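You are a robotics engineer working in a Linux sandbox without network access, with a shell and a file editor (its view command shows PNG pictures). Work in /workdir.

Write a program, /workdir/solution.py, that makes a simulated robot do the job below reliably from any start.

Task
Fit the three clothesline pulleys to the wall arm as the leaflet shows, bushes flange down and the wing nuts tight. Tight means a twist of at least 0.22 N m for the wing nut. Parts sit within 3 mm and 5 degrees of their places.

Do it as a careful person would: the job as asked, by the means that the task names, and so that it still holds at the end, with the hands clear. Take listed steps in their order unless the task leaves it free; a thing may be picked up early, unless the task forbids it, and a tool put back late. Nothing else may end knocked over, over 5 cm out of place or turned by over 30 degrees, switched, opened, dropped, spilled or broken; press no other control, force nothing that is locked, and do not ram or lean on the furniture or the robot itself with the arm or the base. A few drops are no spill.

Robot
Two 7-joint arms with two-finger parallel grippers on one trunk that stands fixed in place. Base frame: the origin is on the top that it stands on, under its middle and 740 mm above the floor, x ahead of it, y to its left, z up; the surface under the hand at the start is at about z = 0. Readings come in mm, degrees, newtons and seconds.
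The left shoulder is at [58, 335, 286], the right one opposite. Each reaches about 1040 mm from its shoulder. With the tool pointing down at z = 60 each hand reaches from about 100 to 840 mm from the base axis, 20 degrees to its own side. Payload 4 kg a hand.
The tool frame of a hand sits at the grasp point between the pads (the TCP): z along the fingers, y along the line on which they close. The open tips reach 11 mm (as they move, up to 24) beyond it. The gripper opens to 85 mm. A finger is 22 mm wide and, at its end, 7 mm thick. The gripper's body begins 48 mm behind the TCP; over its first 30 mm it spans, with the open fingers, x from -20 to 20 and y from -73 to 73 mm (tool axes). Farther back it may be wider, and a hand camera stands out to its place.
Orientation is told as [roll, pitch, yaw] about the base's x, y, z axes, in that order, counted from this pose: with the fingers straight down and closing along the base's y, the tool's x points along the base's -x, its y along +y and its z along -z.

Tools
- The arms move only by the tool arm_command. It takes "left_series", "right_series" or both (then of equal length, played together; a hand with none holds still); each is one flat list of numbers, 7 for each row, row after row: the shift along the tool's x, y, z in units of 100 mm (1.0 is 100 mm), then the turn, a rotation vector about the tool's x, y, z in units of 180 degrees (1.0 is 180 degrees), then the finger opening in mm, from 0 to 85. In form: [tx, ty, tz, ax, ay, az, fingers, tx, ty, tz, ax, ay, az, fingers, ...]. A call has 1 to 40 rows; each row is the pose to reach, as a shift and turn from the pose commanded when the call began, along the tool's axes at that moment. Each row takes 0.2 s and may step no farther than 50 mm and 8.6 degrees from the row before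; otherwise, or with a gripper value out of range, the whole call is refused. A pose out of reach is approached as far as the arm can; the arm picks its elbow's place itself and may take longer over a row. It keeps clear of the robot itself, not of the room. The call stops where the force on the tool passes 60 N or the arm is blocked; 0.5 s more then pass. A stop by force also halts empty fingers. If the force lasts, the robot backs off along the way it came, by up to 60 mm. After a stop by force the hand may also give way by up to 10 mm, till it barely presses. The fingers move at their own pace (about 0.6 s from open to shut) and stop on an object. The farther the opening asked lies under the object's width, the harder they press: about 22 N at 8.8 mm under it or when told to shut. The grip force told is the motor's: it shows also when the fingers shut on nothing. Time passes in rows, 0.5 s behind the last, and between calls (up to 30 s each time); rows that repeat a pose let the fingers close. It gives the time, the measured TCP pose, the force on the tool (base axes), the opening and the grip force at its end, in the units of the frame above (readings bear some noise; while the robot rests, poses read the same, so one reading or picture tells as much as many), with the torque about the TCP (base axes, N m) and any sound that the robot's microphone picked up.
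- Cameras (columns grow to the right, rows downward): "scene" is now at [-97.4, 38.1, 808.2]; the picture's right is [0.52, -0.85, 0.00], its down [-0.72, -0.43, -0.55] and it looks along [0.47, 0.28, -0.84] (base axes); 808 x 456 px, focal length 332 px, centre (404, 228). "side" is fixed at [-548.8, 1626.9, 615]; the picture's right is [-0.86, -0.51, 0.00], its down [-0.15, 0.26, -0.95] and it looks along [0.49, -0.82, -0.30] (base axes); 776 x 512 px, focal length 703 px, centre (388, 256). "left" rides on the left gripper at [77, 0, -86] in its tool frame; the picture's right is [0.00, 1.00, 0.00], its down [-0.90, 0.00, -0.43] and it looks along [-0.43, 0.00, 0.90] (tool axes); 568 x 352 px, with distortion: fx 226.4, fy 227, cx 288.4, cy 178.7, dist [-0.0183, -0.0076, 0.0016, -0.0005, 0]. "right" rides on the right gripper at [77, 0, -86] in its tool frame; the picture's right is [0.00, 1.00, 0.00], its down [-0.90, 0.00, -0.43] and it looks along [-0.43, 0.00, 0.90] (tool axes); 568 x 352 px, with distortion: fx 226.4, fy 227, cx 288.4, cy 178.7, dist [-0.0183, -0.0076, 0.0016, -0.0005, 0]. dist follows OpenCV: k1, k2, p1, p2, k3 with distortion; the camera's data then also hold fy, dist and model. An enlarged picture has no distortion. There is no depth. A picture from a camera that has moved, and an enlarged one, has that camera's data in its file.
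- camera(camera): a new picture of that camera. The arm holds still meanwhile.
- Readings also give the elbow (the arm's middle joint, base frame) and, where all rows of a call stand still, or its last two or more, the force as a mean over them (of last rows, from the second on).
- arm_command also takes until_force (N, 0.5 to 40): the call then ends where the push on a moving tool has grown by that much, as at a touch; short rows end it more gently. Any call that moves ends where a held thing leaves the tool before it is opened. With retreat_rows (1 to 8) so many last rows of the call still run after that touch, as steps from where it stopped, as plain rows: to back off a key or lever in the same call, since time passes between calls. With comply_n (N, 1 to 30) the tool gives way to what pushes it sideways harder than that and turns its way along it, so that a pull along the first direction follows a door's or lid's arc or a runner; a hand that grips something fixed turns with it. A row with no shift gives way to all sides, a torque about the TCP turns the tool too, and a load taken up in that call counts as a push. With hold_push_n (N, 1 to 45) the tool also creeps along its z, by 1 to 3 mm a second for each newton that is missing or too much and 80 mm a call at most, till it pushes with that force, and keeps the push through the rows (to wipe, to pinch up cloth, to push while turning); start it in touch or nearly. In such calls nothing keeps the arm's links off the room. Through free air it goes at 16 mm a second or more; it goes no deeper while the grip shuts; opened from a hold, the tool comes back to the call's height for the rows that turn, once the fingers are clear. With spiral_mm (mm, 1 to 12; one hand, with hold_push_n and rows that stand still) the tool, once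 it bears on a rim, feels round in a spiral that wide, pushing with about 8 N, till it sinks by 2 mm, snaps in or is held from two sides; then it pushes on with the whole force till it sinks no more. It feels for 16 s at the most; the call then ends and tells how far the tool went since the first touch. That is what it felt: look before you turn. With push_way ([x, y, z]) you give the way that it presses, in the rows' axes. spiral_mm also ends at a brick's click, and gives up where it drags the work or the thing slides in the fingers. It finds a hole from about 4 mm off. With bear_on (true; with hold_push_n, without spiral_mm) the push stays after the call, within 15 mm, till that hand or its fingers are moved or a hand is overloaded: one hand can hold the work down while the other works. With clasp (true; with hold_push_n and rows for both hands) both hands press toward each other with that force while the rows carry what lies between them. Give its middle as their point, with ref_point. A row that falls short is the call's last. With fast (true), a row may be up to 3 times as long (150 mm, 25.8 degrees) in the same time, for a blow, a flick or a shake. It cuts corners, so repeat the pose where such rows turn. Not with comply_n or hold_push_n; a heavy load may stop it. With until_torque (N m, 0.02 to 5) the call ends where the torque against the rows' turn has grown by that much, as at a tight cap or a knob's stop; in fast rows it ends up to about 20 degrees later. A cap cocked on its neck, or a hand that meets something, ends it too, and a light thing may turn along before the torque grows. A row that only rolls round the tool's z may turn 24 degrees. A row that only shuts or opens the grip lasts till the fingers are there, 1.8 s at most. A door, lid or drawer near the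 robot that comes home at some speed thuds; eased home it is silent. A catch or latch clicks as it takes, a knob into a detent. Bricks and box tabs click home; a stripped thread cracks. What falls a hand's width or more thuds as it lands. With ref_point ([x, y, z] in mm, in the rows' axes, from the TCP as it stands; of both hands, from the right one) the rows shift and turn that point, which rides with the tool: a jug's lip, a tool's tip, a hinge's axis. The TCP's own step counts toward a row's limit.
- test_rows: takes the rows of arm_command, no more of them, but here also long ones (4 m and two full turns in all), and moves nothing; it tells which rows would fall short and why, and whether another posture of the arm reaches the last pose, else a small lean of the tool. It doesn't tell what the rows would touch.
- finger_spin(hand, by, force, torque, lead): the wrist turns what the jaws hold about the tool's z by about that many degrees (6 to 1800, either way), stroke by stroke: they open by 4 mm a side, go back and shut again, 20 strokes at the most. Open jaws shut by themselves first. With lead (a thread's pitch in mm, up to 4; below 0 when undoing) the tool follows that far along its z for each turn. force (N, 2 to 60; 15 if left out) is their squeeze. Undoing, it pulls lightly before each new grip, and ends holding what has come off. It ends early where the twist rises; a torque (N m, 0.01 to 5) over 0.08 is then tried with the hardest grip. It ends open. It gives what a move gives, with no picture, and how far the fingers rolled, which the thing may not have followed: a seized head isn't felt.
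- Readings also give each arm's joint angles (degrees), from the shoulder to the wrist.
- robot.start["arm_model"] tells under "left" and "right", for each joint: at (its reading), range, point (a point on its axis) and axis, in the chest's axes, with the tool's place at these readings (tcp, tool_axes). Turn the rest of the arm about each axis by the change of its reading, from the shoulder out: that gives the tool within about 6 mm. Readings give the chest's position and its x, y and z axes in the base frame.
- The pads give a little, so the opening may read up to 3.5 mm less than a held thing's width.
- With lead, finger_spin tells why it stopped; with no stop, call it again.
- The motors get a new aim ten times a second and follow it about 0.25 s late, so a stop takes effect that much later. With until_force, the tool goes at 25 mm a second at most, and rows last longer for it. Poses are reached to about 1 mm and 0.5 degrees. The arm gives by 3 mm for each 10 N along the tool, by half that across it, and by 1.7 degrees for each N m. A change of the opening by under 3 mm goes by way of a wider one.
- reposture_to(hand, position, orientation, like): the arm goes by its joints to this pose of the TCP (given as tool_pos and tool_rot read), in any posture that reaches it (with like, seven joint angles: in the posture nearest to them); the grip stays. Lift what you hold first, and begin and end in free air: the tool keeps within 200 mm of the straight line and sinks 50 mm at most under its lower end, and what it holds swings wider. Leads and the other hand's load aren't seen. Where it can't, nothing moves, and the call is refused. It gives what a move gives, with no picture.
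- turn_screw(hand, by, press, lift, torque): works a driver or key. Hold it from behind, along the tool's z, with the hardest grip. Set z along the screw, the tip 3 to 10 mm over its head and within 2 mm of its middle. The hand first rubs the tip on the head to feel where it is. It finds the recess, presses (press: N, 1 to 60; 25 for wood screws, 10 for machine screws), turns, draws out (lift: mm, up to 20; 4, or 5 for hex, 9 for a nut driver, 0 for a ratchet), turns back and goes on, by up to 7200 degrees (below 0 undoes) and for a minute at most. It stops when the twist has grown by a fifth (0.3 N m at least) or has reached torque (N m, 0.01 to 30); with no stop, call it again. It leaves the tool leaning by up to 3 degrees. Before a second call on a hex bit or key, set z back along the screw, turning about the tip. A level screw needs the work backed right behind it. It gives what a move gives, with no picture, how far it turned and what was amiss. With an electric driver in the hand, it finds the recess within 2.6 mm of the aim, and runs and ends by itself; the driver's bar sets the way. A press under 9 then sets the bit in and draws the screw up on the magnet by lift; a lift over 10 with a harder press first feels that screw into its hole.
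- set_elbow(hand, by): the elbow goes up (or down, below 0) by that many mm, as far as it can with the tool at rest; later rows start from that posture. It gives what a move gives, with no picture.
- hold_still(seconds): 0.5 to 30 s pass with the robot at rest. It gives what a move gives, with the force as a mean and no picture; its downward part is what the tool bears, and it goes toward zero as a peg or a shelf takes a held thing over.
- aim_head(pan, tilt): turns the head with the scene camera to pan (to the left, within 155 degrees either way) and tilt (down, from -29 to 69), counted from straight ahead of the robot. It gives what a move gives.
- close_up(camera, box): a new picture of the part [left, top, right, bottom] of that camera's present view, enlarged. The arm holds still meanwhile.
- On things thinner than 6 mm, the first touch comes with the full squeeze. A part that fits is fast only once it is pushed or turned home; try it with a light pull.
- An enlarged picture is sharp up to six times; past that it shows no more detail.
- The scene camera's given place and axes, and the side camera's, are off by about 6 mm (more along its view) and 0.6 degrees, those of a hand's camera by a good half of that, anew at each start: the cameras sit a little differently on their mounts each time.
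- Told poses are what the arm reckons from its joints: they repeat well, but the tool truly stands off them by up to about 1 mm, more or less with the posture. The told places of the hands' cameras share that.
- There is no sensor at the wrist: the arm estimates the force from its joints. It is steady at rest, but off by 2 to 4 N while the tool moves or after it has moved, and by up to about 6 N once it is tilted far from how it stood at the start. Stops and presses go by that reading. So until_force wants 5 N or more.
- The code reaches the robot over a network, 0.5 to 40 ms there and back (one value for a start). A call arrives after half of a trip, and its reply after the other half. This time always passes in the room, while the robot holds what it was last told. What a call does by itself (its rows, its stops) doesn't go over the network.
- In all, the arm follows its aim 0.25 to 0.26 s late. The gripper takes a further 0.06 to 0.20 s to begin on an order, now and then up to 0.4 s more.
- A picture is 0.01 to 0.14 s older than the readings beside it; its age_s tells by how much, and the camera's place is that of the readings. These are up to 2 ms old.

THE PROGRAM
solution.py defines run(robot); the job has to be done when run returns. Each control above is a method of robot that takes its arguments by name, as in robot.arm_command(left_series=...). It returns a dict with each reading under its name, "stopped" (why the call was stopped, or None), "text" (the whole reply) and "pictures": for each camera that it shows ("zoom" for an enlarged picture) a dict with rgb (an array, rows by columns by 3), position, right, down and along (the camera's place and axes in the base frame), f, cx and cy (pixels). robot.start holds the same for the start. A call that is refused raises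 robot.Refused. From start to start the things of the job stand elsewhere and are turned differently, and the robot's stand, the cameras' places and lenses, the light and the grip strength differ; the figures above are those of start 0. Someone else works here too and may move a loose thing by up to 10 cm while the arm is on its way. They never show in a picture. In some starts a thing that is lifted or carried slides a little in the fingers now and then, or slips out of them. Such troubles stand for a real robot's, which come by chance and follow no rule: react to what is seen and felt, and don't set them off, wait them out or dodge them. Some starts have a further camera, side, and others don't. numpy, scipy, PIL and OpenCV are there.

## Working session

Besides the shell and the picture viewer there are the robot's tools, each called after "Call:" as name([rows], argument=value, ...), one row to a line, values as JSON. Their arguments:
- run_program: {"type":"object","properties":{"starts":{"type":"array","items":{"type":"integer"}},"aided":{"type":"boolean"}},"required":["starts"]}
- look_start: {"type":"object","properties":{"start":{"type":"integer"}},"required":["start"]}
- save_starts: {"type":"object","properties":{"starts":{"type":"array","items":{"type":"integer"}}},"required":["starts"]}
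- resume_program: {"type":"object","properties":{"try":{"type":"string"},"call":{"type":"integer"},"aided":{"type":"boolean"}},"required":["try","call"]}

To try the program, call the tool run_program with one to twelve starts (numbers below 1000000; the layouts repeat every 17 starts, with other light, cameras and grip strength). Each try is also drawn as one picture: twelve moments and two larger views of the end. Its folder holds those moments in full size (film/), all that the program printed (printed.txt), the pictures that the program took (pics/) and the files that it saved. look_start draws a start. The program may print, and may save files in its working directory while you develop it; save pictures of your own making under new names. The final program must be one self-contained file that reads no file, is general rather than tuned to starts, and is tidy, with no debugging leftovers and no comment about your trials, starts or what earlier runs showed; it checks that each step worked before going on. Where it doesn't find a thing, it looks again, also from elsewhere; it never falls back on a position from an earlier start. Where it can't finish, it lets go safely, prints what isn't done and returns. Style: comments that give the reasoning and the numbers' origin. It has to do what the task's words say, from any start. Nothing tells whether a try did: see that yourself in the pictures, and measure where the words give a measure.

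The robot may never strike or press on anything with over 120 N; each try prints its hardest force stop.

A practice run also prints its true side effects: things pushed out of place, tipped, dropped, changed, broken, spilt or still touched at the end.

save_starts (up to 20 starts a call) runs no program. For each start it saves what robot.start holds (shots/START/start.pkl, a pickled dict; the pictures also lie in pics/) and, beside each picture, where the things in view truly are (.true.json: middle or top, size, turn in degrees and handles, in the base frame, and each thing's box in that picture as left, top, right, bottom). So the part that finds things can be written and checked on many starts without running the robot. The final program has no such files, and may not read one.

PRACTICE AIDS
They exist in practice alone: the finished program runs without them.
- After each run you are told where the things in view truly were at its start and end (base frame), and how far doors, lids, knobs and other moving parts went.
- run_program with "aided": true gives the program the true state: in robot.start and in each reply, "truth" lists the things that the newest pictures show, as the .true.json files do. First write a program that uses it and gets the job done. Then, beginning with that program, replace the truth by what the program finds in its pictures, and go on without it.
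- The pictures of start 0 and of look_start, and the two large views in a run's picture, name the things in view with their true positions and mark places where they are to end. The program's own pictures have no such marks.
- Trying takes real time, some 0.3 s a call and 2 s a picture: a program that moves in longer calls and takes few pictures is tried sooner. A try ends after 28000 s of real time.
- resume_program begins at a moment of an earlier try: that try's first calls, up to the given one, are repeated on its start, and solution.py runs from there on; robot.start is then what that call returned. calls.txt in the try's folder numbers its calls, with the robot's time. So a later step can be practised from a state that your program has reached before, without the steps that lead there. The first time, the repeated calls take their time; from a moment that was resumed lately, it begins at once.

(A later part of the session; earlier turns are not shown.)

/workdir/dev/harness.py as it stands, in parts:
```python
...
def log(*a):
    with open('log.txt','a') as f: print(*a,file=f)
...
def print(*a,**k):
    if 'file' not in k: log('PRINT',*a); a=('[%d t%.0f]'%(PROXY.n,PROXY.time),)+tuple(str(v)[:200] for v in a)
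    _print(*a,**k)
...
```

```bash
cd /workdir && cat dev/harness.py dev/mk.sh dev/sub.py dev/lg.sh dev/load.py dev/fake.py dev/reg.py; ls dev runs
```

```text
# ======== development harness ========
import json, time, traceback, pickle, sys
np.set_printoptions(suppress=True, precision=2, linewidth=200)
_LOG = []
_T0 = time.time()
def six(T): return np.r_[T[:3,3],Rotation.from_matrix(T[:3,:3]).as_euler('xyz',degrees=True)].round(2)
def log(*a):
    with open('log.txt','a') as f: print(*a,file=f)
class Proxy:
    def __init__(s,robot): s._r=robot; s.start=robot.start; s.Refused=robot.Refused; s.n=0; s.truth=robot.start.get('truth'); s.time=0
    def __getattr__(s,name):
        def call(**k):
            t=time.time()
            try: r=getattr(s._r,name)(**k)
            except s.Refused as e:
                log('   REFUSED',name,{a:b for a,b in k.items() if 'series' not in a},e); raise
            s.n+=1; s.time=r.get('time_s',s.time)
            h=k.get('hand') or ('left' if 'left_series' in k else 'right' if 'right_series' in k else None)
            if r.get('truth') is not None: s.truth=r['truth']
            rec={a:b for a,b in r.items() if a not in('pictures','text')}
            with open('calls.jsonl','a') as f: print(json.dumps(dict(n=s.n,name=name,args=k,r=rec),default=lambda o:np.asarray(o).tolist()),file=f)
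            if h:
                extra={a:b for a,b in r.items() if a not in('text','truth','pictures','stopped','time_s') and not a.startswith(('left_','right_','chest','head'))}
                log('   %d t%.0f'%(s.n,s.time),name[:6],h[0],len(k.get(h+'_series',[]))//7,{a:b for a,b in k.items() if a.startswith(('until','hold','spiral'))} or '',r[h+'_tool_pos'],r[h+'_tool_rot'],'F',r[h+'_ft_force'],'T',r[h+'_torque'][2],'op',r[h+'_opening'],'q',np.round(r[h+'_joint angles']).astype(int),r['stopped'] or '',extra or '')
            elif name!='hold_still': log('   %d t%.0f'%(s.n,s.time),name,k)
            return r
        return call
NAMES={'bush':'flanged bush','sheave':'pulley sheave','guard':'line guard','wing nut':'wing nut'}
SHAPE_NAME={id(BUSH):'flanged bush',id(SHEAVE):'pulley sheave',id(GUARD):'line guard',id(NUT):'wing nut',id(STUD):'stud',id(WALL_ARM):'wall arm'}
def true_near(name,p):
    c=[t for t in (PROXY.truth or []) if t['name']==name]
    if not c: return ''
    t=min(c,key=lambda t:length(np.array(t['centre'][:2])-p[:2])); return 'true %s z%s yaw %s tilt %s'%(t['centre'][:2],t['foot_top_z'][0],t['yaw'],t['tilt'])
_locate=locate
def locate(view,shape,pose,shifts,leeway,turns=(),screens=(),axes=np.eye(3)):
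    t=time.process_time(); s,p=_locate(view,shape,pose,shifts,leeway,turns,screens,axes); name=SHAPE_NAME[id(shape)]
    c=apply(p,[-22.5,0,0]) if name=='wall arm' else p[:3,3]
    if leeway is not LEANING: log('  locate',name,'%.2f'%s,np.r_[c,six(p)[3:]].round(1),'moved',(p-pose)[:3,3].round(1),true_near('wall arm' if name=='stud' else name,c),'%.1fs'%(time.process_time()-t))
    if leeway is LEANING: return s,p
    with open('locate.pkl','ab') as f:
        pickle.dump(dict(n=PROXY.n,name=name,pose=pose,shifts=shifts,leeway=leeway,turns=turns,axes=axes,result=(s,p),mounting=inverse(view.told)@view.pose,blocked=cv2.imencode('.png',view.blocked)[1],
            screens=[(SHAPE_NAME.get(id(a)) or 2*abs(a.solids[0].outline[:,0]).min()-.4,b) for a,b in screens]),f)
    return s,p
def short(v):
    if isinstance(v,Arm): return v.hand
    if isinstance(v,Load): return 'load(w%d lean %.0f)'%(v.width,180-tilt(v.pose))
    if isinstance(v,Part): return '%s%s tilt %.0f'%(v.kind.name,six(v.pose)[[0,1,2,5]].round(),tilt(v.pose))
    if isinstance(v,Kind): return v.name
    if isinstance(v,Stance): return 'stance(%s %s q%s cost %.1f)'%(v.arm.hand,six(v.pose).round(),v.joints.round(),v.cost)
    if isinstance(v,np.ndarray): return str(six(v)) if v.shape==(4,4) else 'arr%s'%(v.shape,)
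    if isinstance(v,list) and v and isinstance(v[0],Stance): return '%d stances'%len(v)
    if isinstance(v,(tuple,list)): return '('+', '.join(map(short,v[:5]))+')'
    if isinstance(v,float): return '%.2f'%v
    return '' if callable(v) or isinstance(v,Sight) else str(v)
def trace(owner,names):
    for name in names.split():
        f=getattr(owner,name) if owner else globals()[name]
        def g(*a,f=f,name=name,**k):
            if owner: log(name.upper(),*[short(v) for v in a[1:]])
            t=time.process_time(); r=f(*a,**k)
            if r is not None or not owner: log(' ',name,'->',short(r),'%.1fs'%(time.process_time()-t))
            return r
        if owner: setattr(owner,name,g)
        else: globals()[name]=g
trace(Job,'pick put_down mount tighten rescue check_stud twist'); trace(Mover,'travel make_room'); trace(Planner,'pairing best_shift')
trace(Survey,'find_room measure_leaflet measure_wall_arm scan search calibrate refit_load inspect_stud lose')
trace(None,'find_table find_leaflet find_deck identify find_leaning')
_print=print
def print(*a,**k):
    if 'file' not in k: log('PRINT',*a); a=('[%d t%.0f]'%(PROXY.n,PROXY.time),)+tuple(str(v)[:200] for v in a)
    _print(*a,**k)
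def state(job):
    w=job.world; pk=lambda p:p and (KINDS.index(p.kind),p.pose,getattr(p,'width',0))
    return dict(world={k:v for k,v in vars(w).items() if k not in('loose','fitted')},loose=[pk(p) for p in w.loose],fitted=[[pk(p) for p in f] for f in w.fitted],promise=job.survey.promise.copy(),astray=[KINDS.index(k) for k in job.survey.astray],
        arms=[(a.camera.mounting,a.camera.calibrated,a.fingers,pk(a.load),a.camera.on_hand,a.camera.first.f,a.camera.first.centre,a.camera.first.size) for a in job.arms])
_next=Job.next_step
def next_step(job):
    log('STEP at call',PROXY.n,'real %.0f cpu %.0f'%(time.time()-_T0,time.process_time()),[len(f) for f in job.world.fitted],[a.camera.mounting[:3,3].round(1) for a in job.arms],'loose',len(job.world.loose))
    with open('states.pkl','ab') as f: pickle.dump((PROXY.n,state(job)),f)
    if STOP(job): return None
    return _next(job)
Job.next_step=next_step
STOP=lambda job:False
_run=run
def run(robot):
    global PROXY
    PROXY=Proxy(robot)
    try: _run(PROXY)
    except Exception: log(traceback.format_exc()); print(traceback.format_exc()[-600:][:200]); _print(traceback.format_exc()[-500:])
    print('end real %.0f cpu %.0f'%(time.time()-_T0,time.process_time()))
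_contrasts=contrasts
def contrasts(view,table):
    if view.f<300:
        with open('scans.pkl','ab') as f: pickle.dump(dict(n=PROXY.n,mounting=inverse(view.told)@view.pose,blocked=cv2.imencode('.png',view.blocked)[1],table=table,truth=PROXY.truth),f)
    return _contrasts(view,table)
_likeliest=likeliest
def likeliest(view,contrast,kind,area,half):
    r=_likeliest(view,contrast,kind,area,half)
    if r[0]>.2: log('  clue',kind.name,'%.2f'%r[0],r[1][:2].round())
    return r
#!/bin/bash
cd /workdir; cat src/*.py dev/harness.py > solution.py; [ -n "$1" ] && echo "$1" >> solution.py; python3 -m py_compile solution.py && python3 -m pyflakes solution.py 2>/dev/null | head
def sub(path, *pairs):
    path='/workdir/src/'+path if '/' not in path else path
    s=open(path).read()
    for a,b in pairs:
        assert s.count(a)==1,(path,a,s.count(a))
        s=s.replace(a,b)
    open(path,'w').write(s)
def between(path,a,b,new):
    path='/workdir/src/'+path if '/' not in path else path
    s=open(path).read(); assert s.count(a)==1,(a,s.count(a)); i=s.index(a); j=s.index(b,i) if b else len(s)
    open(path,'w').write(s[:i]+new+s[j:])
#!/bin/bash
# lg.sh run from to : log between call numbers
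awk -v a=$2 -v b=$3 '/^   [0-9]+ t/{n=$1} n>=a && n<=b' /workdir/runs/$1/log.txt | sed 's/ q \[[^]]*\]//; s/arm_co //; s/{"[a-z]* joints allow[^}]*}//; s/stopped in row/STOP/; s/([a-z]* hand): the//; s/.until_force.: 9.0/f/; s/.until_torque.: 0.25/t/; s/  */ /g; s/, /,/g' | grep -v "close_up\|kinds_by" | cut -c1-${4:-170}
from scans import *
class Still:
    class Refused(Exception): pass
    def __init__(s,start): s.start=start
def load(folder,n):
    """The job as it stood at the last STEP at or before call n, with the readings of call n."""
    k=int(folder.split('start')[-1]); start=pickle.load(open(f'shots/{k%17}/start.pkl','rb'))
    m,st=[r for r in records(folder+'/states.pkl') if r[0]<=n][-1]
    job=Job(Still(start))
    for line in open(folder+'/calls.jsonl'):
        c=json.loads(line)
        if c['n']<=n: job.arms[0].link.readings.update(c['r'])
    up=lambda p:p and (Load(KINDS[p[0]],p[1],p[2]) if p[2] else Part(KINDS[p[0]],p[1]))
    vars(job.world).update(st['world']); job.world.loose=[up(p) for p in st['loose']]; job.world.fitted=[[up(p) for p in f] for f in st['fitted']]
    job.survey.promise=st['promise']; job.survey.astray={KINDS[k] for k in st['astray']}
    for a,s in zip(job.arms,st['arms']):
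        a.camera.mounting,a.camera.calibrated,a.fingers,a.load=s[0],s[1],s[2],up(s[3]); a.aim=a.pose()
    return job
__name__='x'
exec(open('/workdir/dev/lay.py').read())
class Fake:
    class Refused(Exception): pass
    def __init__(s,k):
        s.start=pickle.load(open(f'/workdir/shots/{k}/start.pkl','rb')); s.r={a:b for a,b in s.start.items() if a!='pictures'}; s.t=0; s.n=0; s.width=0; s.sw={}
    def T(s,h): return frame(s.r[h+'_tool_pos'],Rotation.from_euler('xyz',s.r[h+'_tool_rot'],degrees=True).as_matrix()@FINGERS_DOWN)
    def set(s,h,T,q):
        s.r[h+'_tool_pos']=T[:3,3]; s.r[h+'_tool_rot']=Rotation.from_matrix(T[:3,:3]@FINGERS_DOWN).as_euler('xyz',degrees=True); s.r[h+'_joint angles']=q; s.r[h+'_elbow']=arm_at(h,q[None])[0][0]
    def hold_still(s,seconds): s.t+=seconds; return s.r
    def reposture_to(s,hand,position,orientation,like):
        q=np.array(like); s.t+=.7+abs(q-s.r[hand+'_joint angles']).max()/20; s.n+=1; s.set(hand,arm_at(hand,q[None])[1][0],q); return s.r
    def arm_command(s,**k):
        h='left' if 'left_series' in k else 'right'; rows=np.array(k[h+'_series']).reshape(-1,7); assert len(rows)<=40; l=rows[-1]; s.t+=.5+.2*len(rows)
        T=s.T(h)@frame(l[:3]*100,turn(l[3:6]*180)); Q=np.vstack([joints_for(h,T[None],w) for w in(0,-30,30)])
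        q0=np.array(s.r[h+'_joint angles']); s.set(h,T,Q[abs(Q-q0)[:,:6].max(1).argmin()]); s.r[h+'_opening']=max(l[6],s.width-1); return s.r
def dry(k,tumble=None):
    rb=Fake(k); job=Job(rb); w=job.world; T=things(k); out=[]
    w.loose=[part_of(t) for t in T if t['name'] in NAMES]
    for p in w.loose:
        if not p.kind.period: p.pose=upright(*p.pose[:2,3])
    w.wall_arm=arm_of([t for t in T if t['name']=='wall arm'][0]); w.leaflet=leaf_of([t for t in T if t['name']=='leaflet'][0]); w.doubt=HAND_ERROR; w.wall_arm_sure=True
    sv=job.survey; v=sv.block_robot(View(rb.start['pictures']['scene'])); w.table=find_table([v])[1]
    for a in job.arms: a.camera.calibrated=True; a.move(shifted(a.aim,Z*(372-a.aim[2,3])))
    if tumble: tumble(w)
    for name in 'scan search refit_wall_arm refit_load refit_loose follow_nut'.split(): setattr(sv,name,lambda *a:None)
    sv.find_on_stud=lambda arm,i,part,*a:part.pose
    def mw(): w.wall_arm_sure=True
    sv.measure_wall_arm=mw
    def wrap(o,name,before=None,after=None):
        f=getattr(o,name)
        def g(*a):
            if before: before(*a)
            r=f(*a)
            if after: after(r,*a)
            return r
        setattr(o,name,g)
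    wrap(job,'pick',lambda way,part:(setattr(rb,'width',way.load.width),out.append('%s%s%s%s'%(part.kind.name[0],way.arm.hand[0].upper(),round(180-tilt(way.load.pose)) or '','' if part.stands() else '@%d'%tilt(part.pose)))))
    wrap(job,'put_down',None,lambda *a:out.append('>'))
    wrap(job.mover,'make_room',lambda *a:out.append('.'))
    last=[0]
    def bs(r):
        if r.any(): rb.width=54; last[0]=r; out.append('SHIFT%s'%r[:2])
    wrap(job.planner,'best_shift',None,bs)
    def sw(r):
        if r: w.wall_arm=shifted(w.wall_arm,last[0])
    wrap(job,'shift_wall_arm',None,sw)
    def tighten(i):
        if job.shift_wall_arm(): return
        rb.width=0; st=job.mover.travel(job.planner.turning_stances(job.arms,i)); w.tight.add(i); out.append('T%s(%.0f)'%(st.arm.hand[0].upper(),st.cost))
    job.tighten=tighten
    t=time.time(); job.work()
    for a in job.arms: job.withdraw(a)
    print(k,'robot %.0f s, cpu %.0f'%(rb.t,time.time()-t),'OK' if len(w.tight)==3 else 'FAIL',' '.join(out).replace(' >','>').replace(' .','.'),flush=True); return job
if sys.argv[0].endswith('fake.py'):
    for k in (map(int,sys.argv[1:]) if sys.argv[1:] else range(17)): dry(k)
from show import *
import functools
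@functools.lru_cache(None)
def index(folder):
    calls=[int(l.split()[0]) for l in open(folder+'/calls.txt') if 'close_up' in l]
    files=sorted(glob.glob(folder+'/pics/*_zoom.png'),key=lambda p:int(os.path.basename(p).split('_')[0]))
    return dict(zip(calls[::-1],files[::-1])) if len(files)<=len(calls) else dict(zip(calls,files))
def view(f,r):
    p=index(f)[r['n']]; j=json.load(open(p[:-3]+'json')); j['rgb']=cv2.imread(p)[...,::-1].copy()
    v=View(j,r['mounting']); v.blocked=cv2.imdecode(r['blocked'],0); return v
def cases(pattern,names=None):
    for f in sorted(glob.glob(pattern)):
        if not os.path.exists(f+'/locate.pkl'): continue
        for r in records(f+'/locate.pkl'):
            if r['n'] in index(f) and (names is None or r['name'] in names): yield f,r
def rerun(f,r,fn):
    return fn(view(f,r),shape_of(r['name']),r['pose'],r['shifts'],r['leeway'],r['turns'],[(shape_of(a),b) for a,b in r['screens']],r['axes'])
dev:
aim.py
aim2.py
base0.py
dbg.py
det1.py
det2.py
det3.py
det4.py
det5.py
dev.py
e1.py
e10.py
e2.py
e3.py
e4.py
e5.py
e6.py
e7.py
e8.py
e9.py
fake.py
geo.py
geo2.py
harness.py
held.py
ik1.py
ik2.py
lay.py
lg.sh
load.py
mk.sh
moves.py
pl.sh
reg.py
scans.py
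shapefit.py
sheet.py
show.py
sub.py
t1.py
t10.py
t11.py
t12.py
t13.py
t14.py
t15.py
t16.py
t17.py
t18.py
t2.py
t20.py
t21.py
t22.py
t23.py
t3.py
t4.py
t5.py
t6.py
t7.py
t8.py
t9.py
tw.py
vis0.py
x0.py
x1.py

runs:
002_start0
003_start0
004_start0
005_start0
006_start0
007_start0
008_start0
009_start0
010_start0
011_start0
012_start0
012_start1
012_start13
012_start2
012_start6
012_start8
014_start0
015_start0
015_start10
015_start13
015_start4
015_start5
015_start9
016_start10
016_start13
016_start15
016_start4
016_start5
016_start9
```

View /workdir/start0/pics/000_scene.png

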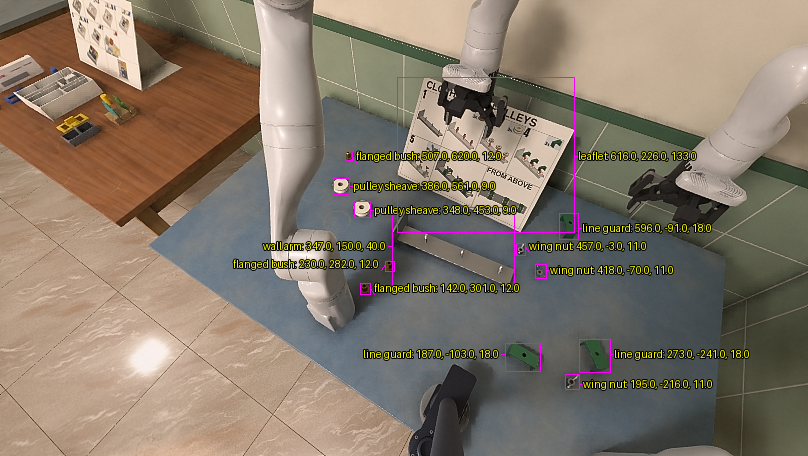

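```bash
cd /workdir && cat dev/t23.py dev/t20.py dev/show.py dev/scans.py dev/lay.py dev/tw.py dev/held.py; ls runs/016_start13 runs/016_start13/film
```

```text
# wall arm overviews: wide search with the assembly, both ways round
from reg import *
import re
for f in sorted(glob.glob('runs/016_*')+glob.glob('runs/015_*')):
    S=records(f+'/states.pkl') if os.path.exists(f+'/states.pkl') else []
    R=[r for r in records(f+'/locate.pkl') if r['name']=='wall arm' and r['leeway'][0]==9]
    T={}
    for l in open(f+'/calls.jsonl'):
        c=json.loads(l)
        for t in c['r'].get('truth') or []:
            if t['name']=='wall arm': T[c['n']]=t
    for r in R[::2][:8]:
        if r['n'] not in index(f) or r['n'] not in T: continue
        w=World(); st=[s for m,s in S if m<=r['n']]
        if st: w.fitted=[[Part(KINDS[p[0]],p[1]) for p in ff] for ff in st[-1]['fitted']]
        elif r['n']>30: continue
        v=view(f,r); t=T[r['n']]; true=upright(*t['centre'][:2],0,t['yaw'])@frame((22.5,0,0)); t0=time.process_time(); out=[]
        for way in sorted((r['pose'],r['pose']@upright(-40,0,0,180)),key=lambda p:-p[:3,0]@true[:3,0]):
            ax=way[:3,:3]; s,p=locate(v,w.assembly(),way,(48*ax[:,0],12*ax[:,1]),(9,9,.5,.1,.1,2)); out+=[round(float(s),2),(inverse(true)@p)[:2,3].round(1)]
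        print(f[5:],r['n'],[len(x) for x in w.fitted],*out,'%.1fs'%(time.process_time()-t0))
from reg import *
def variant(K,div,wide):
  def locate(view, shape, pose, shifts, leeway, turns=(), screens=(), axes=np.eye(3)):
    step = max(min(length(shifts[0]) / 8, shape.radius / div), 1 / view.pixels_per_mm(pose[:3, 3]))
    def round_about(pose, shifts, turns, step):
        turn_step = np.degrees(1.5 * step / shape.radius)
        poses = [turned_about(pose, apply(pose, shape.middle), vector) for vector in grid(turn_step, *turns)]
        return search(view, shape, poses, grid(step, *shifts), step, screens)
    near=[unit(half) * step * 4/3 for half in shifts], [unit(half) * np.degrees(wide * step / shape.radius) for half in turns]
    _,pose=best_fit(round_about(rough,*near,step/3)[0] for s,rough in round_about(pose,shifts,turns,step)[:K] if s or K)
    return refine(view, shape, pose, leeway, screens, axes, reach=max(0.8, 2 * step/3))
  return locate
V=[variant(1,10,2),variant(4,10,1),variant(3,14,1),variant(1,14,2)]
part=int(sys.argv[1]); out=[]
for k,(f,r) in enumerate(cases('runs/016_*')):
    s=r['result'][0]
    if k%2!=part or (s>.72 and k%16>1) or (r['name']=='wing nut' and s<.3 and k%8>1) or r['name']=='wall arm': continue
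    row=[s]; T=[]
    for v in V:
        t=time.process_time(); row.append(rerun(f,r,v)[0]); T.append(time.process_time()-t)
    out.append((f[14:],r['n'],r['name'],np.array(row,float),T))
    pickle.dump(out,open(f'tmp/reg{part}.pkl','wb'))
from scans import *
def shape_of(n):
    if isinstance(n,str): return {'flanged bush':BUSH,'pulley sheave':SHEAVE,'line guard':GUARD,'wing nut':NUT,'stud':STUD,'wall arm':WALL_ARM}[n]
    gap,tip=n/2,tip_reach(n)
    return Shape(*[block((-11.5, 11.5), sorted((side * (gap + 0.2), side * (gap + 9))), (tip - 60, tip + 0.5)) for side in (1, -1)])
def shown(run,n,blocked=True):
    f='runs/'+run; R=[r for r in records(f+'/locate.pkl') if r['n']==n]
    if not R: return picture(f,n)['rgb']
    v=view_of(f,R[0]); im=v.rgb.copy()
    if blocked: im[v.blocked>0]=im[v.blocked>0]*.6+np.array([60,0,60])
    r=max(R,key=lambda r:r['result'][0]); S=[(shape_of(a),b) for a,b in r['screens']]
    try:
        draw(v,shape_of(r['name']),r['pose'],S,im,(0,255,255)); draw(v,shape_of(r['name']),r['result'][1],S,im)
    except Exception as e: print(e)
    return im
if __name__=='__main__':
    A=[a.split(':') for a in sys.argv[1:]]; L=[(a[0],int(n)) for a in A for n in a[1].split(',')]
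    sheet([shown(*l) for l in L],'tmp/show.png',cols=min(3,len(L)) if len(L)!=4 else 2,labels=['%s %d'%l for l in L])
from dbg import *
NAMES={'bush':'flanged bush','sheave':'pulley sheave','guard':'line guard','wing nut':'wing nut'}
def records(path):
    out=[]
    with open(path,'rb') as f:
        while True:
            try: out.append(pickle.load(f))
            except EOFError: return out
def picture(folder,n):
    calls=[int(l.split()[0]) for l in open(folder+'/calls.txt') if 'close_up' in l]
    files=sorted(glob.glob(folder+'/pics/*_zoom.png'),key=lambda p:int(os.path.basename(p).split('_')[0]))
    p=files[len(files)-len(calls)+calls.index(n)] if len(files)<=len(calls) else files[calls.index(n)]
    j=json.load(open(p[:-3]+'json')); j['rgb']=cv2.imread(p)[...,::-1].copy(); return j
def view_of(folder,rec):
    v=View(picture(folder,rec['n']),rec['mounting']); v.blocked=cv2.imdecode(rec['blocked'],0); return v
def all_scans(pattern='runs/015_*'):
    return [(f,r) for f in sorted(glob.glob(pattern)) for r in records(f+'/scans.pkl')]
if __name__=='__main__':
    S=all_scans(); print(len(S))
    ims=[]
    for f in sorted({f for f,_ in S}):
        rs=[r for g,r in S if g==f]
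        print(f,len(rs),[r['n'] for r in rs][:20])
        ims.append(view_of(f,rs[0]).rgb)
    cv2.imwrite('tmp/scans.png',np.vstack([np.hstack(ims[k:k+2]) for k in range(0,6,2)])[...,::-1])
exec(open('/workdir/dev/dbg.py').read())
def things(k):
    out={}
    for f in glob.glob(f'/workdir/shots/{k}/pics/000_*.true.json'):
        for t in json.load(open(f))['things']: out[(t['name'],tuple(t['centre']))]=t
    return list(out.values())
NAMES={'flanged bush':BUSHES,'pulley sheave':SHEAVES,'line guard':GUARDS,'wing nut':NUTS}
def part_of(t):
    k=NAMES[t['name']]; return Part(k,upright(t['centre'][0],t['centre'][1],t['foot_top_z'][0],t['yaw']+(90 if k is NUTS else 0)))
def arm_of(t): return upright(t['centre'][0],t['centre'][1],0,t['yaw'])@frame((22.5,0,0))
def leaf_of(t): return upright(t['centre'][0],t['centre'][1],0,t['yaw']+90)@frame((-96,0,0))
if __name__=='__main__':
    ims=[]
    for k in range(17):
        im=np.full((300,420,3),255,np.uint8); px=lambda p:(int(250-p[1]/4),int(250-p[0]/4))
        T=things(k); n=0
        for t in T:
            if t['name'] in NAMES:
                n+=1
                cv2.circle(im,px(t['centre']),{'f':3,'p':6,'l':7,'w':4}[t['name'][0]],{'f':(255,120,0),'p':(150,150,150),'l':(0,150,0),'w':(0,0,255)}[t['name'][0]],-1)
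            if t['name']=='wall arm':
                W=arm_of(t); cv2.line(im,px(apply(W,[-185,0,0])),px(apply(W,[140,0,0])),(200,200,200),12); cv2.line(im,px(apply(W,[-185,-45,0])),px(apply(W,[-185,45,0])),(0,0,0),2)
                for x in STUD_X: cv2.circle(im,px(apply(W,[x,0,0])),2,(0,0,0),-1)
            if t['name']=='leaflet':
                L=leaf_of(t); cv2.polylines(im,[np.array([px(apply(L,p)) for p in([0,-210,0],[0,210,0],[193,210,0],[193,-210,0])])],True,(0,0,0),1)
        for h in SHOULDERS: cv2.circle(im,px(SHOULDERS[h]),12,(255,0,0),1); cv2.circle(im,px(SHOULDERS[h]),60,(255,200,200),1); cv2.circle(im,px(SHOULDERS[h]),180,(255,200,200),1)
        cv2.circle(im,px([0,0]),12,(0,0,0),1); ims.append(im); print(k,n,[t['name'] for t in T if t['name'] not in NAMES and t['name'] not in('wall arm','leaflet')])
    sheet(ims,'/workdir/tmp/a.png',5,w=330)
import sys,json,re
f='runs/'+sys.argv[1]; L=open(f+'/log.txt').read().split('\n'); out=None
for l in L:
    if l.startswith('TIGHTEN'): print(l)
    if l.startswith('TWIST'): out=[]
    m=re.match(r'\s+(\d+) t\d+ arm_co (\w) (\d+) (.*?)\[.*?\] \[.*?, .*?, (.*?)\] F \[.*?, .*?, (.*?)\] T (\S+) op (\S+)',l)
    if m and out is not None:
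        big='torque' in m[4]
        if not out: out.append('#'+m[1]+m[2])
        out.append(('<%s%s ' %(round(float(m[5])),'S' if 'stopped' in l else '') if big or len(out)==1 else '')+m[7]+('/%.0f'%float(m[6]) if big or len(out)<4 else ''))
    if 'twist ->' in l: print('  ',' '.join(out if len(out)<26 else out[:14]+['..']+out[-10:]),l[10:-5]); out=None
import json,sys,numpy as np
from scipy.spatial.transform import Rotation as R
# the held part's true place in the tool frame, call by call
f,a,b=sys.argv[1],int(sys.argv[2]),int(sys.argv[3])
for l in open(f'runs/{f}/calls.jsonl'):
    c=json.loads(l); r=c['r']
    if not a<=c['n']<=b or 'left_tool_pos' not in r: continue
    for h in('left','right'):
        p=np.array(r[h+'_tool_pos']); A=R.from_euler('xyz',r[h+'_tool_rot'],degrees=True).as_matrix()@np.diag([-1,1,-1])
        for t in r.get('truth') or []:
            d=np.array(t['centre'])-p
            if np.linalg.norm(d)<45 and t['name']!='wall arm': print(c['n'],c['name'][:6],h,r['time_s'],t['name'],(d@A).round(1),'yaw',round((t['yaw']-r[h+'_tool_rot'][2])%180),'tilt',t['tilt'],'op',r[h+'_opening'])
runs/016_start13:
calls.jsonl
calls.txt
film
film.png
locate.pkl
log.txt
pics
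printed.txt
scans.pkl
solution.py
states.pkl

runs/016_start13/film:
00_0s.png
01_59s.png
02_135s.png
03_217s.png
04_342s.png
05_562s.png
06_881s.png
07_1097s.png
08_1355s.png
09_1671s.png
10_2200s.png
11_2608s.png
```

```bash
cd /workdir && python3 dev/tw.py 016_start4 | cut -c1-220; python3 dev/tw.py 016_start9 | grep -B1 -A0 "True\|TIGHT" | cut -c1-260
```

```text
TIGHTEN 0
   #412l <177 0.18/11 <104S 0.3/2 0.3/12 0.3 0.3 0.26 0.25 0.17 0.32 0.34 0.42 0.48 0.4 0.42 0.4 0.43 0.32 0.31 0.2 0.24 0.27 0.23 0.13 0.15  (136.79, False)
   #442l <-136 0.22/10 <42 0.32/12  (182.02, False)
   #450l <-116 0.26/10 <42 0.39/9  (201.90, False)
   #458l <-136 0.25/12 <42 0.13/10  (182.00, False)
   #466l <-134 0.27/11 <42 0.42/10  (183.66, False)
   #474l <-116 0.3/9 <42 0.32/10  (201.68, False)
   #482l <-136 0.45/10 <42 0.36/11  (182.24, False)
   #490l <-135 0.3/11 <42 0.14/10  (183.10, False)
   #498l <-136 0.25/10 <42 0.36/10  (181.86, False)
   #506l <-116 0.39/10 <42 0.24/10  (202.35, False)
   #514l <-132 0.3/11 <42 0.29/11  (186.27, False)
   #522l <-134 0.17/10 <-153S 0.24/1 0.26/10 0.19 0.26 0.32 0.32 0.26 0.13 0.24 0.23 0.19 0.21 .. 0.22 0.23 0.27 0.33 0.32 0.32 0.44 0.43 0.5 0.56  (155.72, True)
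TIGHTEN 2
   #615l <161 0.33/15 <72 0.21/13  (89.38, False)
   #623l <-107 0.23/12 <110S 0.41/1 0.39/20 0.45 0.43 0.33 0.24 0.25 0.27 0.32 0.35 0.36 0.31 0.43 0.37 0.34  (182.35, False)
   #645l <-108 0.3/10 <163S 0.39/-1 0.41/12 0.42 0.45 0.51 0.42 0.35 0.39 0.34 0.36 0.3 0.29 .. 0.28 0.29 0.25 0.32 0.27 0.37 0.27 0.25 0.24 0.32  (182.82, False)
   #685l <-98 0.31/12 <72 0.39/15  (189.63, False)
   #693l <-107 0.34/14 <72 0.44/10  (180.86, False)
   #701l <-106 0.08/12 <-150S 0.21/1 0.2/14 0.26 0.19 0.3 0.36 0.29 0.37 0.39 0.36 0.28 0.41 .. 0.05 0.16 0.08 0.09 0.19 0.27 0.26 0.19 0.16 0.19  (184.64, False)
   #757l <-88 0.19/12 <72 0.31/12  (199.89, False)
   #765l <-89 0.31/12 <72 0.3/15  (199.58, False)
   #773l <-87 0.15/15 <-131S 0.27/2 0.25/14 0.42 0.35 0.36 0.28 0.26 0.25 0.23 0.21 0.36 0.34 .. 0.41 0.29 0.26 0.2 0.27 0.26 0.27 0.28 0.36 0.36  (202.91, False)
   #835l <-86 0.14/12 <-99S 0.25/3 0.29/14 0.25 0.28 0.25 0.35 0.42 0.37 0.27 0.22 0.31 0.3 .. 0.21 0.27 0.25 0.28 0.33 0.22 0.16 0.08 0.21 0.21  (202.25, False)
   #907l <-85 0.25/13 <90S 0.39/0 0.44/17 0.44 0.25 0.25 0.35 0.28 0.3  (203.43, False)
   #922l <-106 0.36/14 <72 0.19/10  (182.45, False)
   #930l <-97 0.25/13 <-150S 0.23/3 0.31/16 0.41 0.42 0.63  (62.03, True)
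TIGHTEN 1
   #983l <162 0.19/13 <42 0.22/12  (120.05, False)
   #991l <-136 0.49/11 <43 0.06/12  (181.40, False)
   #999l <-136 0.42/12 <43 0.29/12  (181.78, False)
   #1007l <-135 0.28/11 <156S 0.49/1 0.48/12 0.37 0.38 0.37 0.28 0.29 0.18 0.2 0.14 0.15 0.23 .. 0.51 0.45 0.34 0.46 0.37 0.36 0.32 0.26 0.27 0.2  (182.38, False)
   #1054l <-118 0.34/12 <43 0.15/12  (199.15, False)
   #1062l <-115 0.32/11 <43 0.22/11  (202.22, False)
   #1070l <-135 0.32/12 <43 0.27/11  (182.34, False)
   #1078l <-134 0.46/12 <43 0.57/11  (183.11, False)
   #1086l <-134 0.32/15 <43 0.32/11  (183.05, False)
   #1094l <-132 0.26/12 <114S 0.36/0 0.4/12 0.5 0.42 0.39 0.43 0.33 0.32 0.29 0.26 0.18 0.25 .. 0.36 0.49 0.46 0.5 0.49 0.43 0.43 0.4 0.35 0.28  (186.56, False)
   #1127l <-133 0.21/11 <43 0.47/12  (184.33, False)
   #1135l <-135 0.16/11 <166S 0.43/1 0.4/13 0.19 0.25 0.37 0.39 0.31 0.19 0.19 0.19 0.21 0.2 .. 0.35 0.26 0.24 0.27 0.27 0.35 0.4 0.39 0.33 0.42  (184.47, False)
   #1186l <-115 0.28/11 <-144S 0.25/2 0.3/14 0.48 0.59  (35.51, True)
TIGHTEN 0
--
   #388r <-75 0.05/7 <105 0.22/9  (180.68, False)
   #396r <-52 -0.04/9 <-84S -0.06/1 0.0/8 0.3 0.37 0.49 0.41 0.49 0.6  (49.25, True)
TIGHTEN 1
--
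   #529r <-75 0.1/9 <106S 0.08/-1 0.07/7 0.42  (182.46, False)
   #539r <-50 0.02/9 <-74S -0.05/0 -0.01/9 0.38 0.57 0.51  (32.91, True)
TIGHTEN 2
--
   #661r <-75 -0.04/9 <105 0.08/7  (180.37, False)
   #669r <-75 0.1/9 <-166S -0.1/0 -0.07/8 0.39 0.47 0.51 0.63  (102.44, True)
```

```bash
cd /workdir && cat > dev/t24.py <<'EOF'
import sys,re,glob
for f in sorted(glob.glob('runs/016_*')):
    L=open(f+'/log.txt').read().split('\n'); out=[]
    pat=r'\s+(\d+) t\d+ arm_co (\w) (\d+) (.*?)\[.*?\] \[.*?, .*?, (.*?)\] F \[.*?, .*?, (.*?)\] T (\S+) op (\S+)'
    for k,l in enumerate(L):
        if 'twist ->' in l:
            a,b=re.match(pat,L[k-1]),re.match(pat,L[k+1])
            if a and b: out.append('%.2f%s'%(float(a[7])-float(b[7]),'T' if 'True' in l else ''))
    print(f,' '.join(out))
EOF
python3 dev/t24.py; dev/lg.sh 016_start9 660 690 200
```

```text
runs/016_start10 0.09 -0.06 0.03 0.10 0.03 -0.02 0.01 -0.06 0.00 0.07 -0.05 0.33 0.72T -0.05 0.03 -0.05 -0.03 0.11 -0.02 -0.08 -0.05 -0.04 -0.04 0.00 0.05 0.61T 0.02 0.10 -0.07 0.07 0.10 0.09 -0.03 0.06 0.10 0.07 0.07 0.64T
runs/016_start13 0.12 -0.05 0.11 0.04 -0.06 0.11 0.00 -0.02 -0.01 -0.01 -0.02 0.00 0.57T 0.13 0.06 -0.01 0.10 0.02 0.06 -0.05 0.11 0.10 0.00 -0.01 0.36T
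runs/016_start15 0.06 0.02 0.08 0.05 0.08 0.04 0.05 0.08 0.02 0.06 0.07 -0.03 0.59T 0.03 0.07 -0.03 0.03 0.04 -0.02 0.06 -0.01 0.09 0.05 0.05 0.07 0.61T
runs/016_start4 0.02 0.04 0.03 0.03 0.08 0.01 0.03 -0.03 0.06 0.00 0.06 0.06T 0.05 0.06 0.05 0.02 0.00 0.03 0.04 -0.01 0.05 0.07 0.00 0.05 0.36T 0.06 0.00 0.01 -0.06 0.01 0.04 0.07 0.09 -0.02 -0.01 0.02 0.09 0.20T
runs/016_start5 
runs/016_start9 0.01 0.12 0.05 0.04 -0.15 0.11 0.06 -0.13 0.01 -0.05 -0.21 0.16 0.61T -0.12 0.08 0.04 0.08 -0.07 0.02 0.02 -0.01 0.01 -0.01 0.00 0.37 0.51T 0.04 0.07 0.00 0.04 0.05 0.11 -0.03 -0.08 0.06 -0.02 0.01 0.60T
 660 t1050 r 1 [285.0,53.9,72.9] [0.3,0.0,-74.8] F [1.1,0.0,0.3] T -0.07 op 17.1 
TWIST right 180.37
 661 t1051 r 1 [285.0,53.9,72.9] [0.3,0.0,-74.8] F [-0.5,-2.1,8.7] T -0.04 op 17.1 
 662 t1055 r 16 {t} [285.4,53.7,72.4] [-0.1,-0.1,104.8] F [-3.5,-2.1,6.9] T 0.08 op 17.1 
 twist -> (180.37,False) 0.0s
 663 t1056 r 1 [285.4,53.7,72.4] [-0.1,0.0,104.8] F [0.1,1.4,-2.5] T 0.07 op 56.1 
 locate wing nut 0.75 [285.2 53.8 45.1 0.1 0. 14.9] moved [ 0. -0.1 -0. ] true [285.0,54.0] z45.0 yaw -75.0 tilt 0 0.6s
 666 t1059 r 1 {f} [285.3,53.7,72.4] [-0.1,0.0,104.8] F [1.3,1.1,-2.1] T 0.06 op 56.1 
 667 t1062 r 16 [284.9,54.0,72.8] [0.3,-0.2,-74.9] F [-0.3,0.1,-1.2] T -0.02 op 56.1 
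 668 t1064 r 1 [285.2,54.0,72.8] [0.3,-0.1,-74.9] F [0.7,-0.1,-0.9] T 0.07 op 17.1 
TWIST right 180.32
 669 t1064 r 1 [285.2,54.0,72.8] [0.3,-0.1,-74.9] F [-0.4,-2.8,9.3] T 0.1 op 17.1 
 670 t1067 r 16 {t} [287.5,54.5,72.8] [0.0,0.3,-165.5] F [0.5,0.2,0.1] T -0.1 op 16.1 STOP 9 torque grew by the amount asked; the commanded pose is now the measured one 
 671 t1068 r 1 [287.5,54.5,72.8] [-0.1,0.3,-165.4] F [-0.8,-2.1,7.5] T -0.07 op 16.1 
 672 t1068 r 1 [287.5,54.3,72.8] [-0.3,0.2,-167.6] F [-0.4,-2.9,8.5] T 0.39 op 16.1 
 673 t1069 r 1 [287.3,54.3,72.8] [-0.2,0.3,-170.4] F [-0.4,-1.2,5.1] T 0.47 op 16.4 
 674 t1070 r 1 [287.2,54.3,72.8] [-0.1,0.3,-172.9] F [0.7,-2.8,8.7] T 0.51 op 16.4 
 675 t1070 r 1 [287.1,54.3,72.8] [-0.1,0.3,-175.8] F [-0.9,-2.9,7.5] T 0.63 op 16.7 
 twist -> (102.44,True) 0.0s
 676 t1072 r 1 [286.7,54.2,73.0] [0.1,0.4,-175.9] F [1.1,0.5,-0.2] T 0.03 op 56.4 
 locate wing nut 0.86 [285.7 53.7 45. 0. 0.2 -58.6] moved [ 0.4 -0.1 0.3] true [285.0,54.0] z45.0 yaw -149.0 tilt 0 0.5s
 679 t1075 r 4 [287.4,54.3,115.6] [-0.4,0.2,-177.2] F [1.0,-1.5,-1.3] T -0.07 op 56.4 
STEP at call 679 real 1886 cpu 77 [4,4,4] [array([-3.1,-0.1,0.4]),array([ 3.4,-0.3,2.1])] loose 0
TRAVEL 23 stances
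 680 t1078 repost r 0 [239.8,-115.8,220.1] [-0.1,0.0,-130.2] F [-0.2,1.5,-0.9] T 0.03 op 56.4 
 travel -> stance(right [ 240. -116. 220. 180. 0. 50.] q[ 50. 3. 0. 121. -0. 56. 0.] cost 0.0) 0.0s
PRINT All three pulleys are fitted and tight.
PRINT end real 1888 cpu 77
```

```bash
cd /workdir && dev/lg.sh 016_start13 440 560 190 | grep -v "^ [0-9]* t[0-9]* repost\|clue" | head -120
```

```text
 440 t765 l 1 [291.4,107.9,72.1] [-0.1,0.3,148.5] F [-2.0,1.9,11.7] T 0.42 op 16.0 
 441 t766 l 1 [291.3,107.8,72.1] [-0.1,0.4,145.2] F [-0.1,2.1,13.5] T 0.34 op 16.0 
 442 t766 l 1 [291.2,107.7,72.1] [-0.1,0.4,142.6] F [-0.2,1.6,10.6] T 0.43 op 16.4 
 443 t767 l 1 [291.1,107.7,72.1] [0.1,0.5,139.7] F [-3.8,2.7,11.9] T 0.48 op 16.4 
 444 t768 l 1 [291.1,107.7,72.1] [0.2,0.4,136.6] F [-3.9,0.8,10.5] T 0.45 op 16.4 
 445 t769 l 1 [290.7,107.2,72.1] [0.1,0.5,133.8] F [-2.7,0.2,11.4] T 0.59 op 16.8 
 twist -> (54.11,True) 0.0s
 446 t771 l 1 [290.7,107.2,72.1] [0.4,0.5,133.6] F [0.2,-0.8,-0.3] T 0.02 op 56.8 
 locate wing nut 0.85 [290. 110.4 44.3 -0.2 -0.1 68.3] moved [-0.6 1.1 -0.1] true [289.0,109.0] z45.0 yaw 159.0 tilt 0 0.5s
 449 t774 l 4 [291.6,108.1,115.6] [-0.1,0.4,132.8] F [-0.8,-0.6,-0.5] T 0.13 op 56.8 
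STEP at call 449 real 1241 cpu 126 [3,4,3] [array([1.9,0.6,0.8]),array([-1.4,3.1,-3.4])] loose 2
MEASURE_WALL_ARM
TRAVEL 304 stances 
 travel -> stance(left [240. 116. 380. 180. 0. 10.] q[ 50. -5. -0. 98. -0. 87. -60.] cost 94.6) 0.0s
 find_deck -> (0.82776594,[292.97 108.94 0. 0. 0. -87.5 ]) 0.2s
 locate wall arm 0.67 [289.7 130.5 -0.1 0. 0. -87.2] moved [-2.2 -0.9 -0.1] true [288.0,131.0] z0.0 yaw -87.0 tilt 0 0.2s
 locate wall arm 0.24 [290.4 118.1 0. 0. -0. 92.9] moved [-1.9 -8.4 0. ] true [288.0,131.0] z0.0 yaw -87.0 tilt 0 0.2s
STEP at call 452 real 1250 cpu 128 [3,4,3] [array([1.9,0.6,0.8]),array([-1.4,3.1,-3.4])] loose 2
SEARCH wing nut
BEST_SHIFT
 best_shift -> arr(3,) 0.0s
PAIRING wing nut
 pairing -> (wing nut[383. 147. 0. 90.] tilt 0,2,(left,load(w41 lean 0),0.00),(left,load(w41 lean 0),0.00)) 0.7s
PICK (left,load(w41 lean 0),0.00) wing nut[383. 147. 0. 90.] tilt 0
 453 t782 l 1 [239.9,115.7,380.0] [-0.1,0.0,-170.2] F [1.6,1.3,-1.8] T 0.02 op 54.9 
TRAVEL 2 stances
 travel -> stance(left [383. 147. 30. 180. 0. 90.] q[ 30. 24. 0. 117. -0. 39. -119.] cost 0.0) 0.0s
 locate wing nut 0.74 [380.6 148.3 -0.4 0. -0.1 -90.3] moved [-2.1 1.6 -0.4] true [379.0,148.0] z0.0 yaw 0.0 tilt 0 0.2s
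 locate wing nut 0.24 [ 380.8 149.2 12.2 -180. 60. 68.4] moved [ 7.4 2.5 -0.2] true [379.0,148.0] z0.0 yaw 0.0 tilt 0 0.4s
 locate wing nut 0.19 [ 402.2 141.4 9.5 135.5 75.9 -143.6] moved [30.1 -5.3 -0.1] true [379.0,148.0] z0.0 yaw 0.0 tilt 0 0.4s
 locate wing nut 0.23 [ 402. 141.3 9.6 -135.5 75.9 -52.5] moved [29.8 -5.4 -0.1] true [379.0,148.0] z0.0 yaw 0.0 tilt 0 0.4s
 locate wing nut 0.20 [387.6 148.9 7.2 49. -0. -88.4] moved [13. 2.2 0. ] true [379.0,148.0] z0.0 yaw 0.0 tilt 0 0.4s
 find_leaning -> (0.73,[380.59 147.87 -1.18 -0.1 0.79 89.7 ]) 16.4s
 identify -> wing nut[381. 148. 0. -90.] tilt 0 18.1s
SCAN left
 458 t810 l 19 {f} [381.1,148.4,29.8] [0.0,0.2,-90.4] F [0.3,-2.2,-0.9] T 0.09 op 54.9 
 459 t811 l 1 [381.0,148.4,29.9] [0.0,0.2,-90.5] F [1.2,-1.6,-0.3] T 0.1 op 40.4 
 460 t814 l 8 [380.1,148.9,126.4] [0.0,0.2,-90.4] F [0.6,-0.4,-1.3] T 0.19 op 40.4 
MOUNT left 2
TRAVEL 13 stances
PRINT Trying anew: the wing nut has left the left hand.
LOSE wing nut[ 301. -22. 96. -101.] tilt 0
 462 t816 l 1 [302.0,-21.8,126.3] [0.1,0.4,-101.3] F [-0.2,0.3,-2.7] T 0.21 op 14.0 
STEP at call 462 real 1297 cpu 147 [3,4,3] [array([1.9,0.6,0.8]),array([-1.4,3.1,-3.4])] loose 1
SEARCH wing nut
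TRAVEL 483 stances 
MAKE_ROOM right stance(left [ 210. -230. 380. 180. 0. -15.] q[ 75. 41. 0. 32. 0. 106. -60.] cost 0.0)
 make_room -> (arr(7,),arr(7,)) 1.6s
 travel -> stance(left [ 210. -230. 380. 180. 0. -15.] q[ 75. 41. 0. 32. 0. 106. -60.] cost 0.0) 1.6s
SCAN left
 locate wing nut 0.25 [369.9 116. -0. 0. 0. -44.2] moved [ 5.1 -3.6 -0. ] true [361.0,122.0] z-8.0 yaw -106.0 tilt 99 0.3s
 locate wing nut 0.34 [365.2 104.9 12.4 180. 60.1 128.8] moved [ 9.7 -14.7 -0. ] true [361.0,122.0] z-8.0 yaw -106.0 tilt 99 0.4s
 locate wing nut 0.46 [374.6 115.2 9.6 134.6 76. -62.1] moved [20.3 -4.4 0. ] true [361.0,122.0] z-8.0 yaw -106.0 tilt 99 0.4s
 locate wing nut 0.29 [ 365.2 121.9 9.6 -135.5 75.9 133.4] moved [10.9 2.3 -0. ] true [361.0,122.0] z-8.0 yaw -106.0 tilt 99 0.4s
 locate wing nut 0.32 [ 363. 101.1 7.3 49.1 0. -172. ] moved [ 6.2 -18.5 0. ] true [361.0,122.0] z-8.0 yaw -106.0 tilt 99 0.4s
 find_leaning -> (0.48,[ 369.36 84.48 22.52 51.08 -32.63 -134.41]) 17.9s
 identify -> wing nut[375. 115. 10. -62.] tilt 100 19.8s
RESCUE wing nut[375. 115. 10. -62.] tilt 100
 rescue -> False 0.1s
BEST_SHIFT
 best_shift -> arr(3,) 0.0s
PAIRING wing nut
RESCUE wing nut[ 584. -222. 0. -97.] tilt 0
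PICK (left,load(w18 lean 18),17.02) wing nut[ 584. -222. 0. -97.] tilt 0
 468 t848 l 1 [210.0,-230.4,379.8] [-0.2,-0.1,165.1] F [-0.4,0.4,-2.3] T 0.09 op 32.0 
TRAVEL 3 stances
 travel -> stance(left [ 583. -222. 28. 180. 18. 173.] q[ 52. 64. 0. 35. 14. 68. 132.] cost 3.8) 0.0s
 locate wing nut 0.64 [ 589. -220.5 -0.4 -0. -0.1 74. ] moved [ 5.6 1.7 -0.4] true [587.0,-221.0] z0.0 yaw -16.0 tilt 0 0.3s
 locate wing nut 0.14 [ 591. -228.9 12.2 -180. 60. -80.7] moved [16.9 -6.6 -0.1] true [587.0,-221.0] z0.0 yaw -16.0 tilt 0 0.4s
 locate wing nut 0.19 [ 586.2 -228.7 9.5 135.6 75.9 -123.4] moved [13.2 -6.5 -0.1] true [587.0,-221.0] z0.0 yaw -16.0 tilt 0 0.4s
 locate wing nut 0.35 [ 607.2 -226.9 9.6 -135.2 76. 118.5] moved [34.3 -4.7 0. ] true [587.0,-221.0] z0.0 yaw -16.0 tilt 0 0.4s
 locate wing nut 0.35 [ 595.2 -222.8 7.2 49. 0.1 -109. ] moved [19.9 -0.5 -0. ] true [587.0,-221.0] z0.0 yaw -16.0 tilt 0 0.4s
 find_leaning -> (0.64,[ 589.99 -220.43 -1.71 0.48 1.56 -106.12]) 17.1s
 identify -> wing nut[ 589. -220. 0. 74.] tilt 0 18.9s
SCAN left
 locate wing nut 0.08 [ 680.5 -140.1 0. 0. 0. 15.6] moved [12.7 12.6 0. ] true [587.0,-221.0] z0.0 yaw -16.0 tilt 0 0.3s
 identify -> None 0.3s
 475 t886 l 21 {f} [588.3,-220.6,27.5] [-0.2,-17.9,-15.9] F [0.8,1.1,-3.7] T 0.05 op 32.0 
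 476 t887 l 1 [588.2,-220.5,27.5] [-0.2,-17.9,-15.9] F [1.2,1.1,-1.1] T 0.08 op 17.6 
 477 t890 l 9 [588.7,-220.5,123.9] [-0.2,-17.9,-15.8] F [0.3,0.3,-2.4] T 0.18 op 17.6 
PUT_DOWN left arr(3,3) 
TRAVEL 2 stances
 travel -> stance(left [ 380. -101. 28. -180. 18. -90.] q[59. 52. -0. 63. 9. 81. 29.] cost 0.0) 0.0s
SCAN left
 locate wing nut 0.26 [-123.1 417.4 0.2 -0. 0. 76.7] moved [-6.3 22.1 0.2] true [289.0,109.0] z45.0 yaw 159.0 tilt 0 0.3s
 locate wing nut 0.26 [-108. 399. 12.3 -180. 60. -33.9] moved [18. 3.6 -0. ] true [289.0,109.0] z45.0 yaw 159.0 tilt 0 0.4s
 locate wing nut 0.31 [-119.4 399.3 9.7 135.2 75.9 172.7] moved [7.9 4. 0.1] true [289.0,109.0] z45.0 yaw 159.0 tilt 0 0.4s
 locate wing nut 0.31 [-131.2 412.8 9.6 -135. 75.9 -93. ] moved [-3.9 17.4 -0. ] true [289.0,109.0] z45.0 yaw 159.0 tilt 0 0.4s
 locate wing nut 0.22 [-110.3 402.1 7.3 49. -0. -128.7] moved [14.5 6.7 0.1] true [289.0,109.0] z45.0 yaw 159.0 tilt 0 0.4s
 find_leaning -> (0.63,[-115.9 394.12 10.17 -91.65 82.13 -51.75]) 18.1s
 identify -> wing nut[-118. 397. 9. -52.] tilt 90 20.0s
 locate wing nut 0.16 [318.6 -22.2 0. -0. -0. -49.8] moved [-12.1 14.2 0. ] true [380.0,-101.0] z96.0 yaw 90.0 tilt 0 0.3s
 locate wing nut 0.30 [312.3 -28.7 12.2 180. 60. 95. ] moved [-9.2 7.7 -0.2] true [380.0,-101.0] z96.0 yaw 90.0 tilt 0 0.4s
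 locate wing nut 0.11 [323.4 -19.2 9.7 135.4 75.9 136.9] moved [ 3.2 17.2 0.1] true [380.0,-101.0] z96.0 yaw 90.0 tilt 0 0.4s
 locate wing nut 0.19 [ 323.1 -13.7 9.7 -135.5 75.9 -133.2] moved [ 2.9 22.7 0.1] true [380.0,-101.0] z96.0 yaw 90.0 tilt 0 0.4s
 locate wing nut 0.43 [ 315.3 -40.2 7.2 48.7 -0. -178.5] moved [-7.4 -3.8 -0. ] true [380.0,-101.0] z96.0 yaw 90.0 tilt 0 0.4s
 find_leaning -> (0.42,[350.68 -24. 30.85 151.18 36.23 24.3 ]) 17.1s
 identify -> None 19.0s
REFIT_LOAD left
 locate wing nut 0.67 [ 381.7 -100.4 95.8 0. 0.1 -0.8] moved [ 1.3 -0.7 -0.2] true [380.0,-101.0] z96.0 yaw 90.0 tilt 0 0.1s
 locate wing nut 0.67 [ 381.7 -100.4 95.7 -0.2 0.5 -0.3] moved [ 1.2 -0.6 -0.3] true [380.0,-101.0] z96.0 yaw 90.0 tilt 0 0.3s
 485 t942 l 20 {f} [379.1,-100.1,34.0] [-0.1,-18.1,90.9] F [0.6,-0.6,-0.7] T 0.13 op 17.6 
 486 t943 l 3 {f} [379.0,-100.5,27.8] [-0.2,-18.1,90.9] F [0.3,1.9,2.8] T 0.35 op 17.6 
 487 t944 l 1 [379.2,-100.6,26.5] [-0.2,-18.1,90.9] F [1.7,1.2,-1.1] T 0.22 op 31.2 
 488 t947 l 8 [378.2,-100.1,120.0] [-0.1,-18.0,90.9] F [0.6,-0.9,-2.1] T 0.26 op 31.2 
 rescue -> True 59.3s
STEP at call 488 real 1522 cpu 231 [3,4,3] [array([1.9,0.6,0.8]),array([-1.4,3.1,-3.4])] loose 3
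SEARCH wing nut
RESCUE wing nut[375. 115. 10. -62.] tilt 100
 rescue -> False 0.1s
RESCUE wing nut[-118. 397. 9. -52.] tilt 90
 rescue -> False 0.1s
BEST_SHIFT
 best_shift -> arr(3,) 0.0s
PAIRING wing nut
 pairing -> (wing nut[ 380. -100. 0. 0.] tilt 0,0,(left,load(w41 lean 0),0.00),(left,load(w41 lean 0),0.00)) 0.1s
PICK (left,load(w41 lean 0),0.00) wing nut[ 380. -100. 0. 0.] tilt 0
 489 t948 l 1 [378.3,-99.9,120.6] [-0.2,-18.1,90.9] F [0.7,-1.5,-2.3] T 0.24 op 55.2 
TRAVEL 2 stances
 travel -> stance(left [ 380. -100. 30. 180. 0. -0.] q[ 53. 41. 0. 83. 0. 56. -53.] cost 0.0) 0.0s
```

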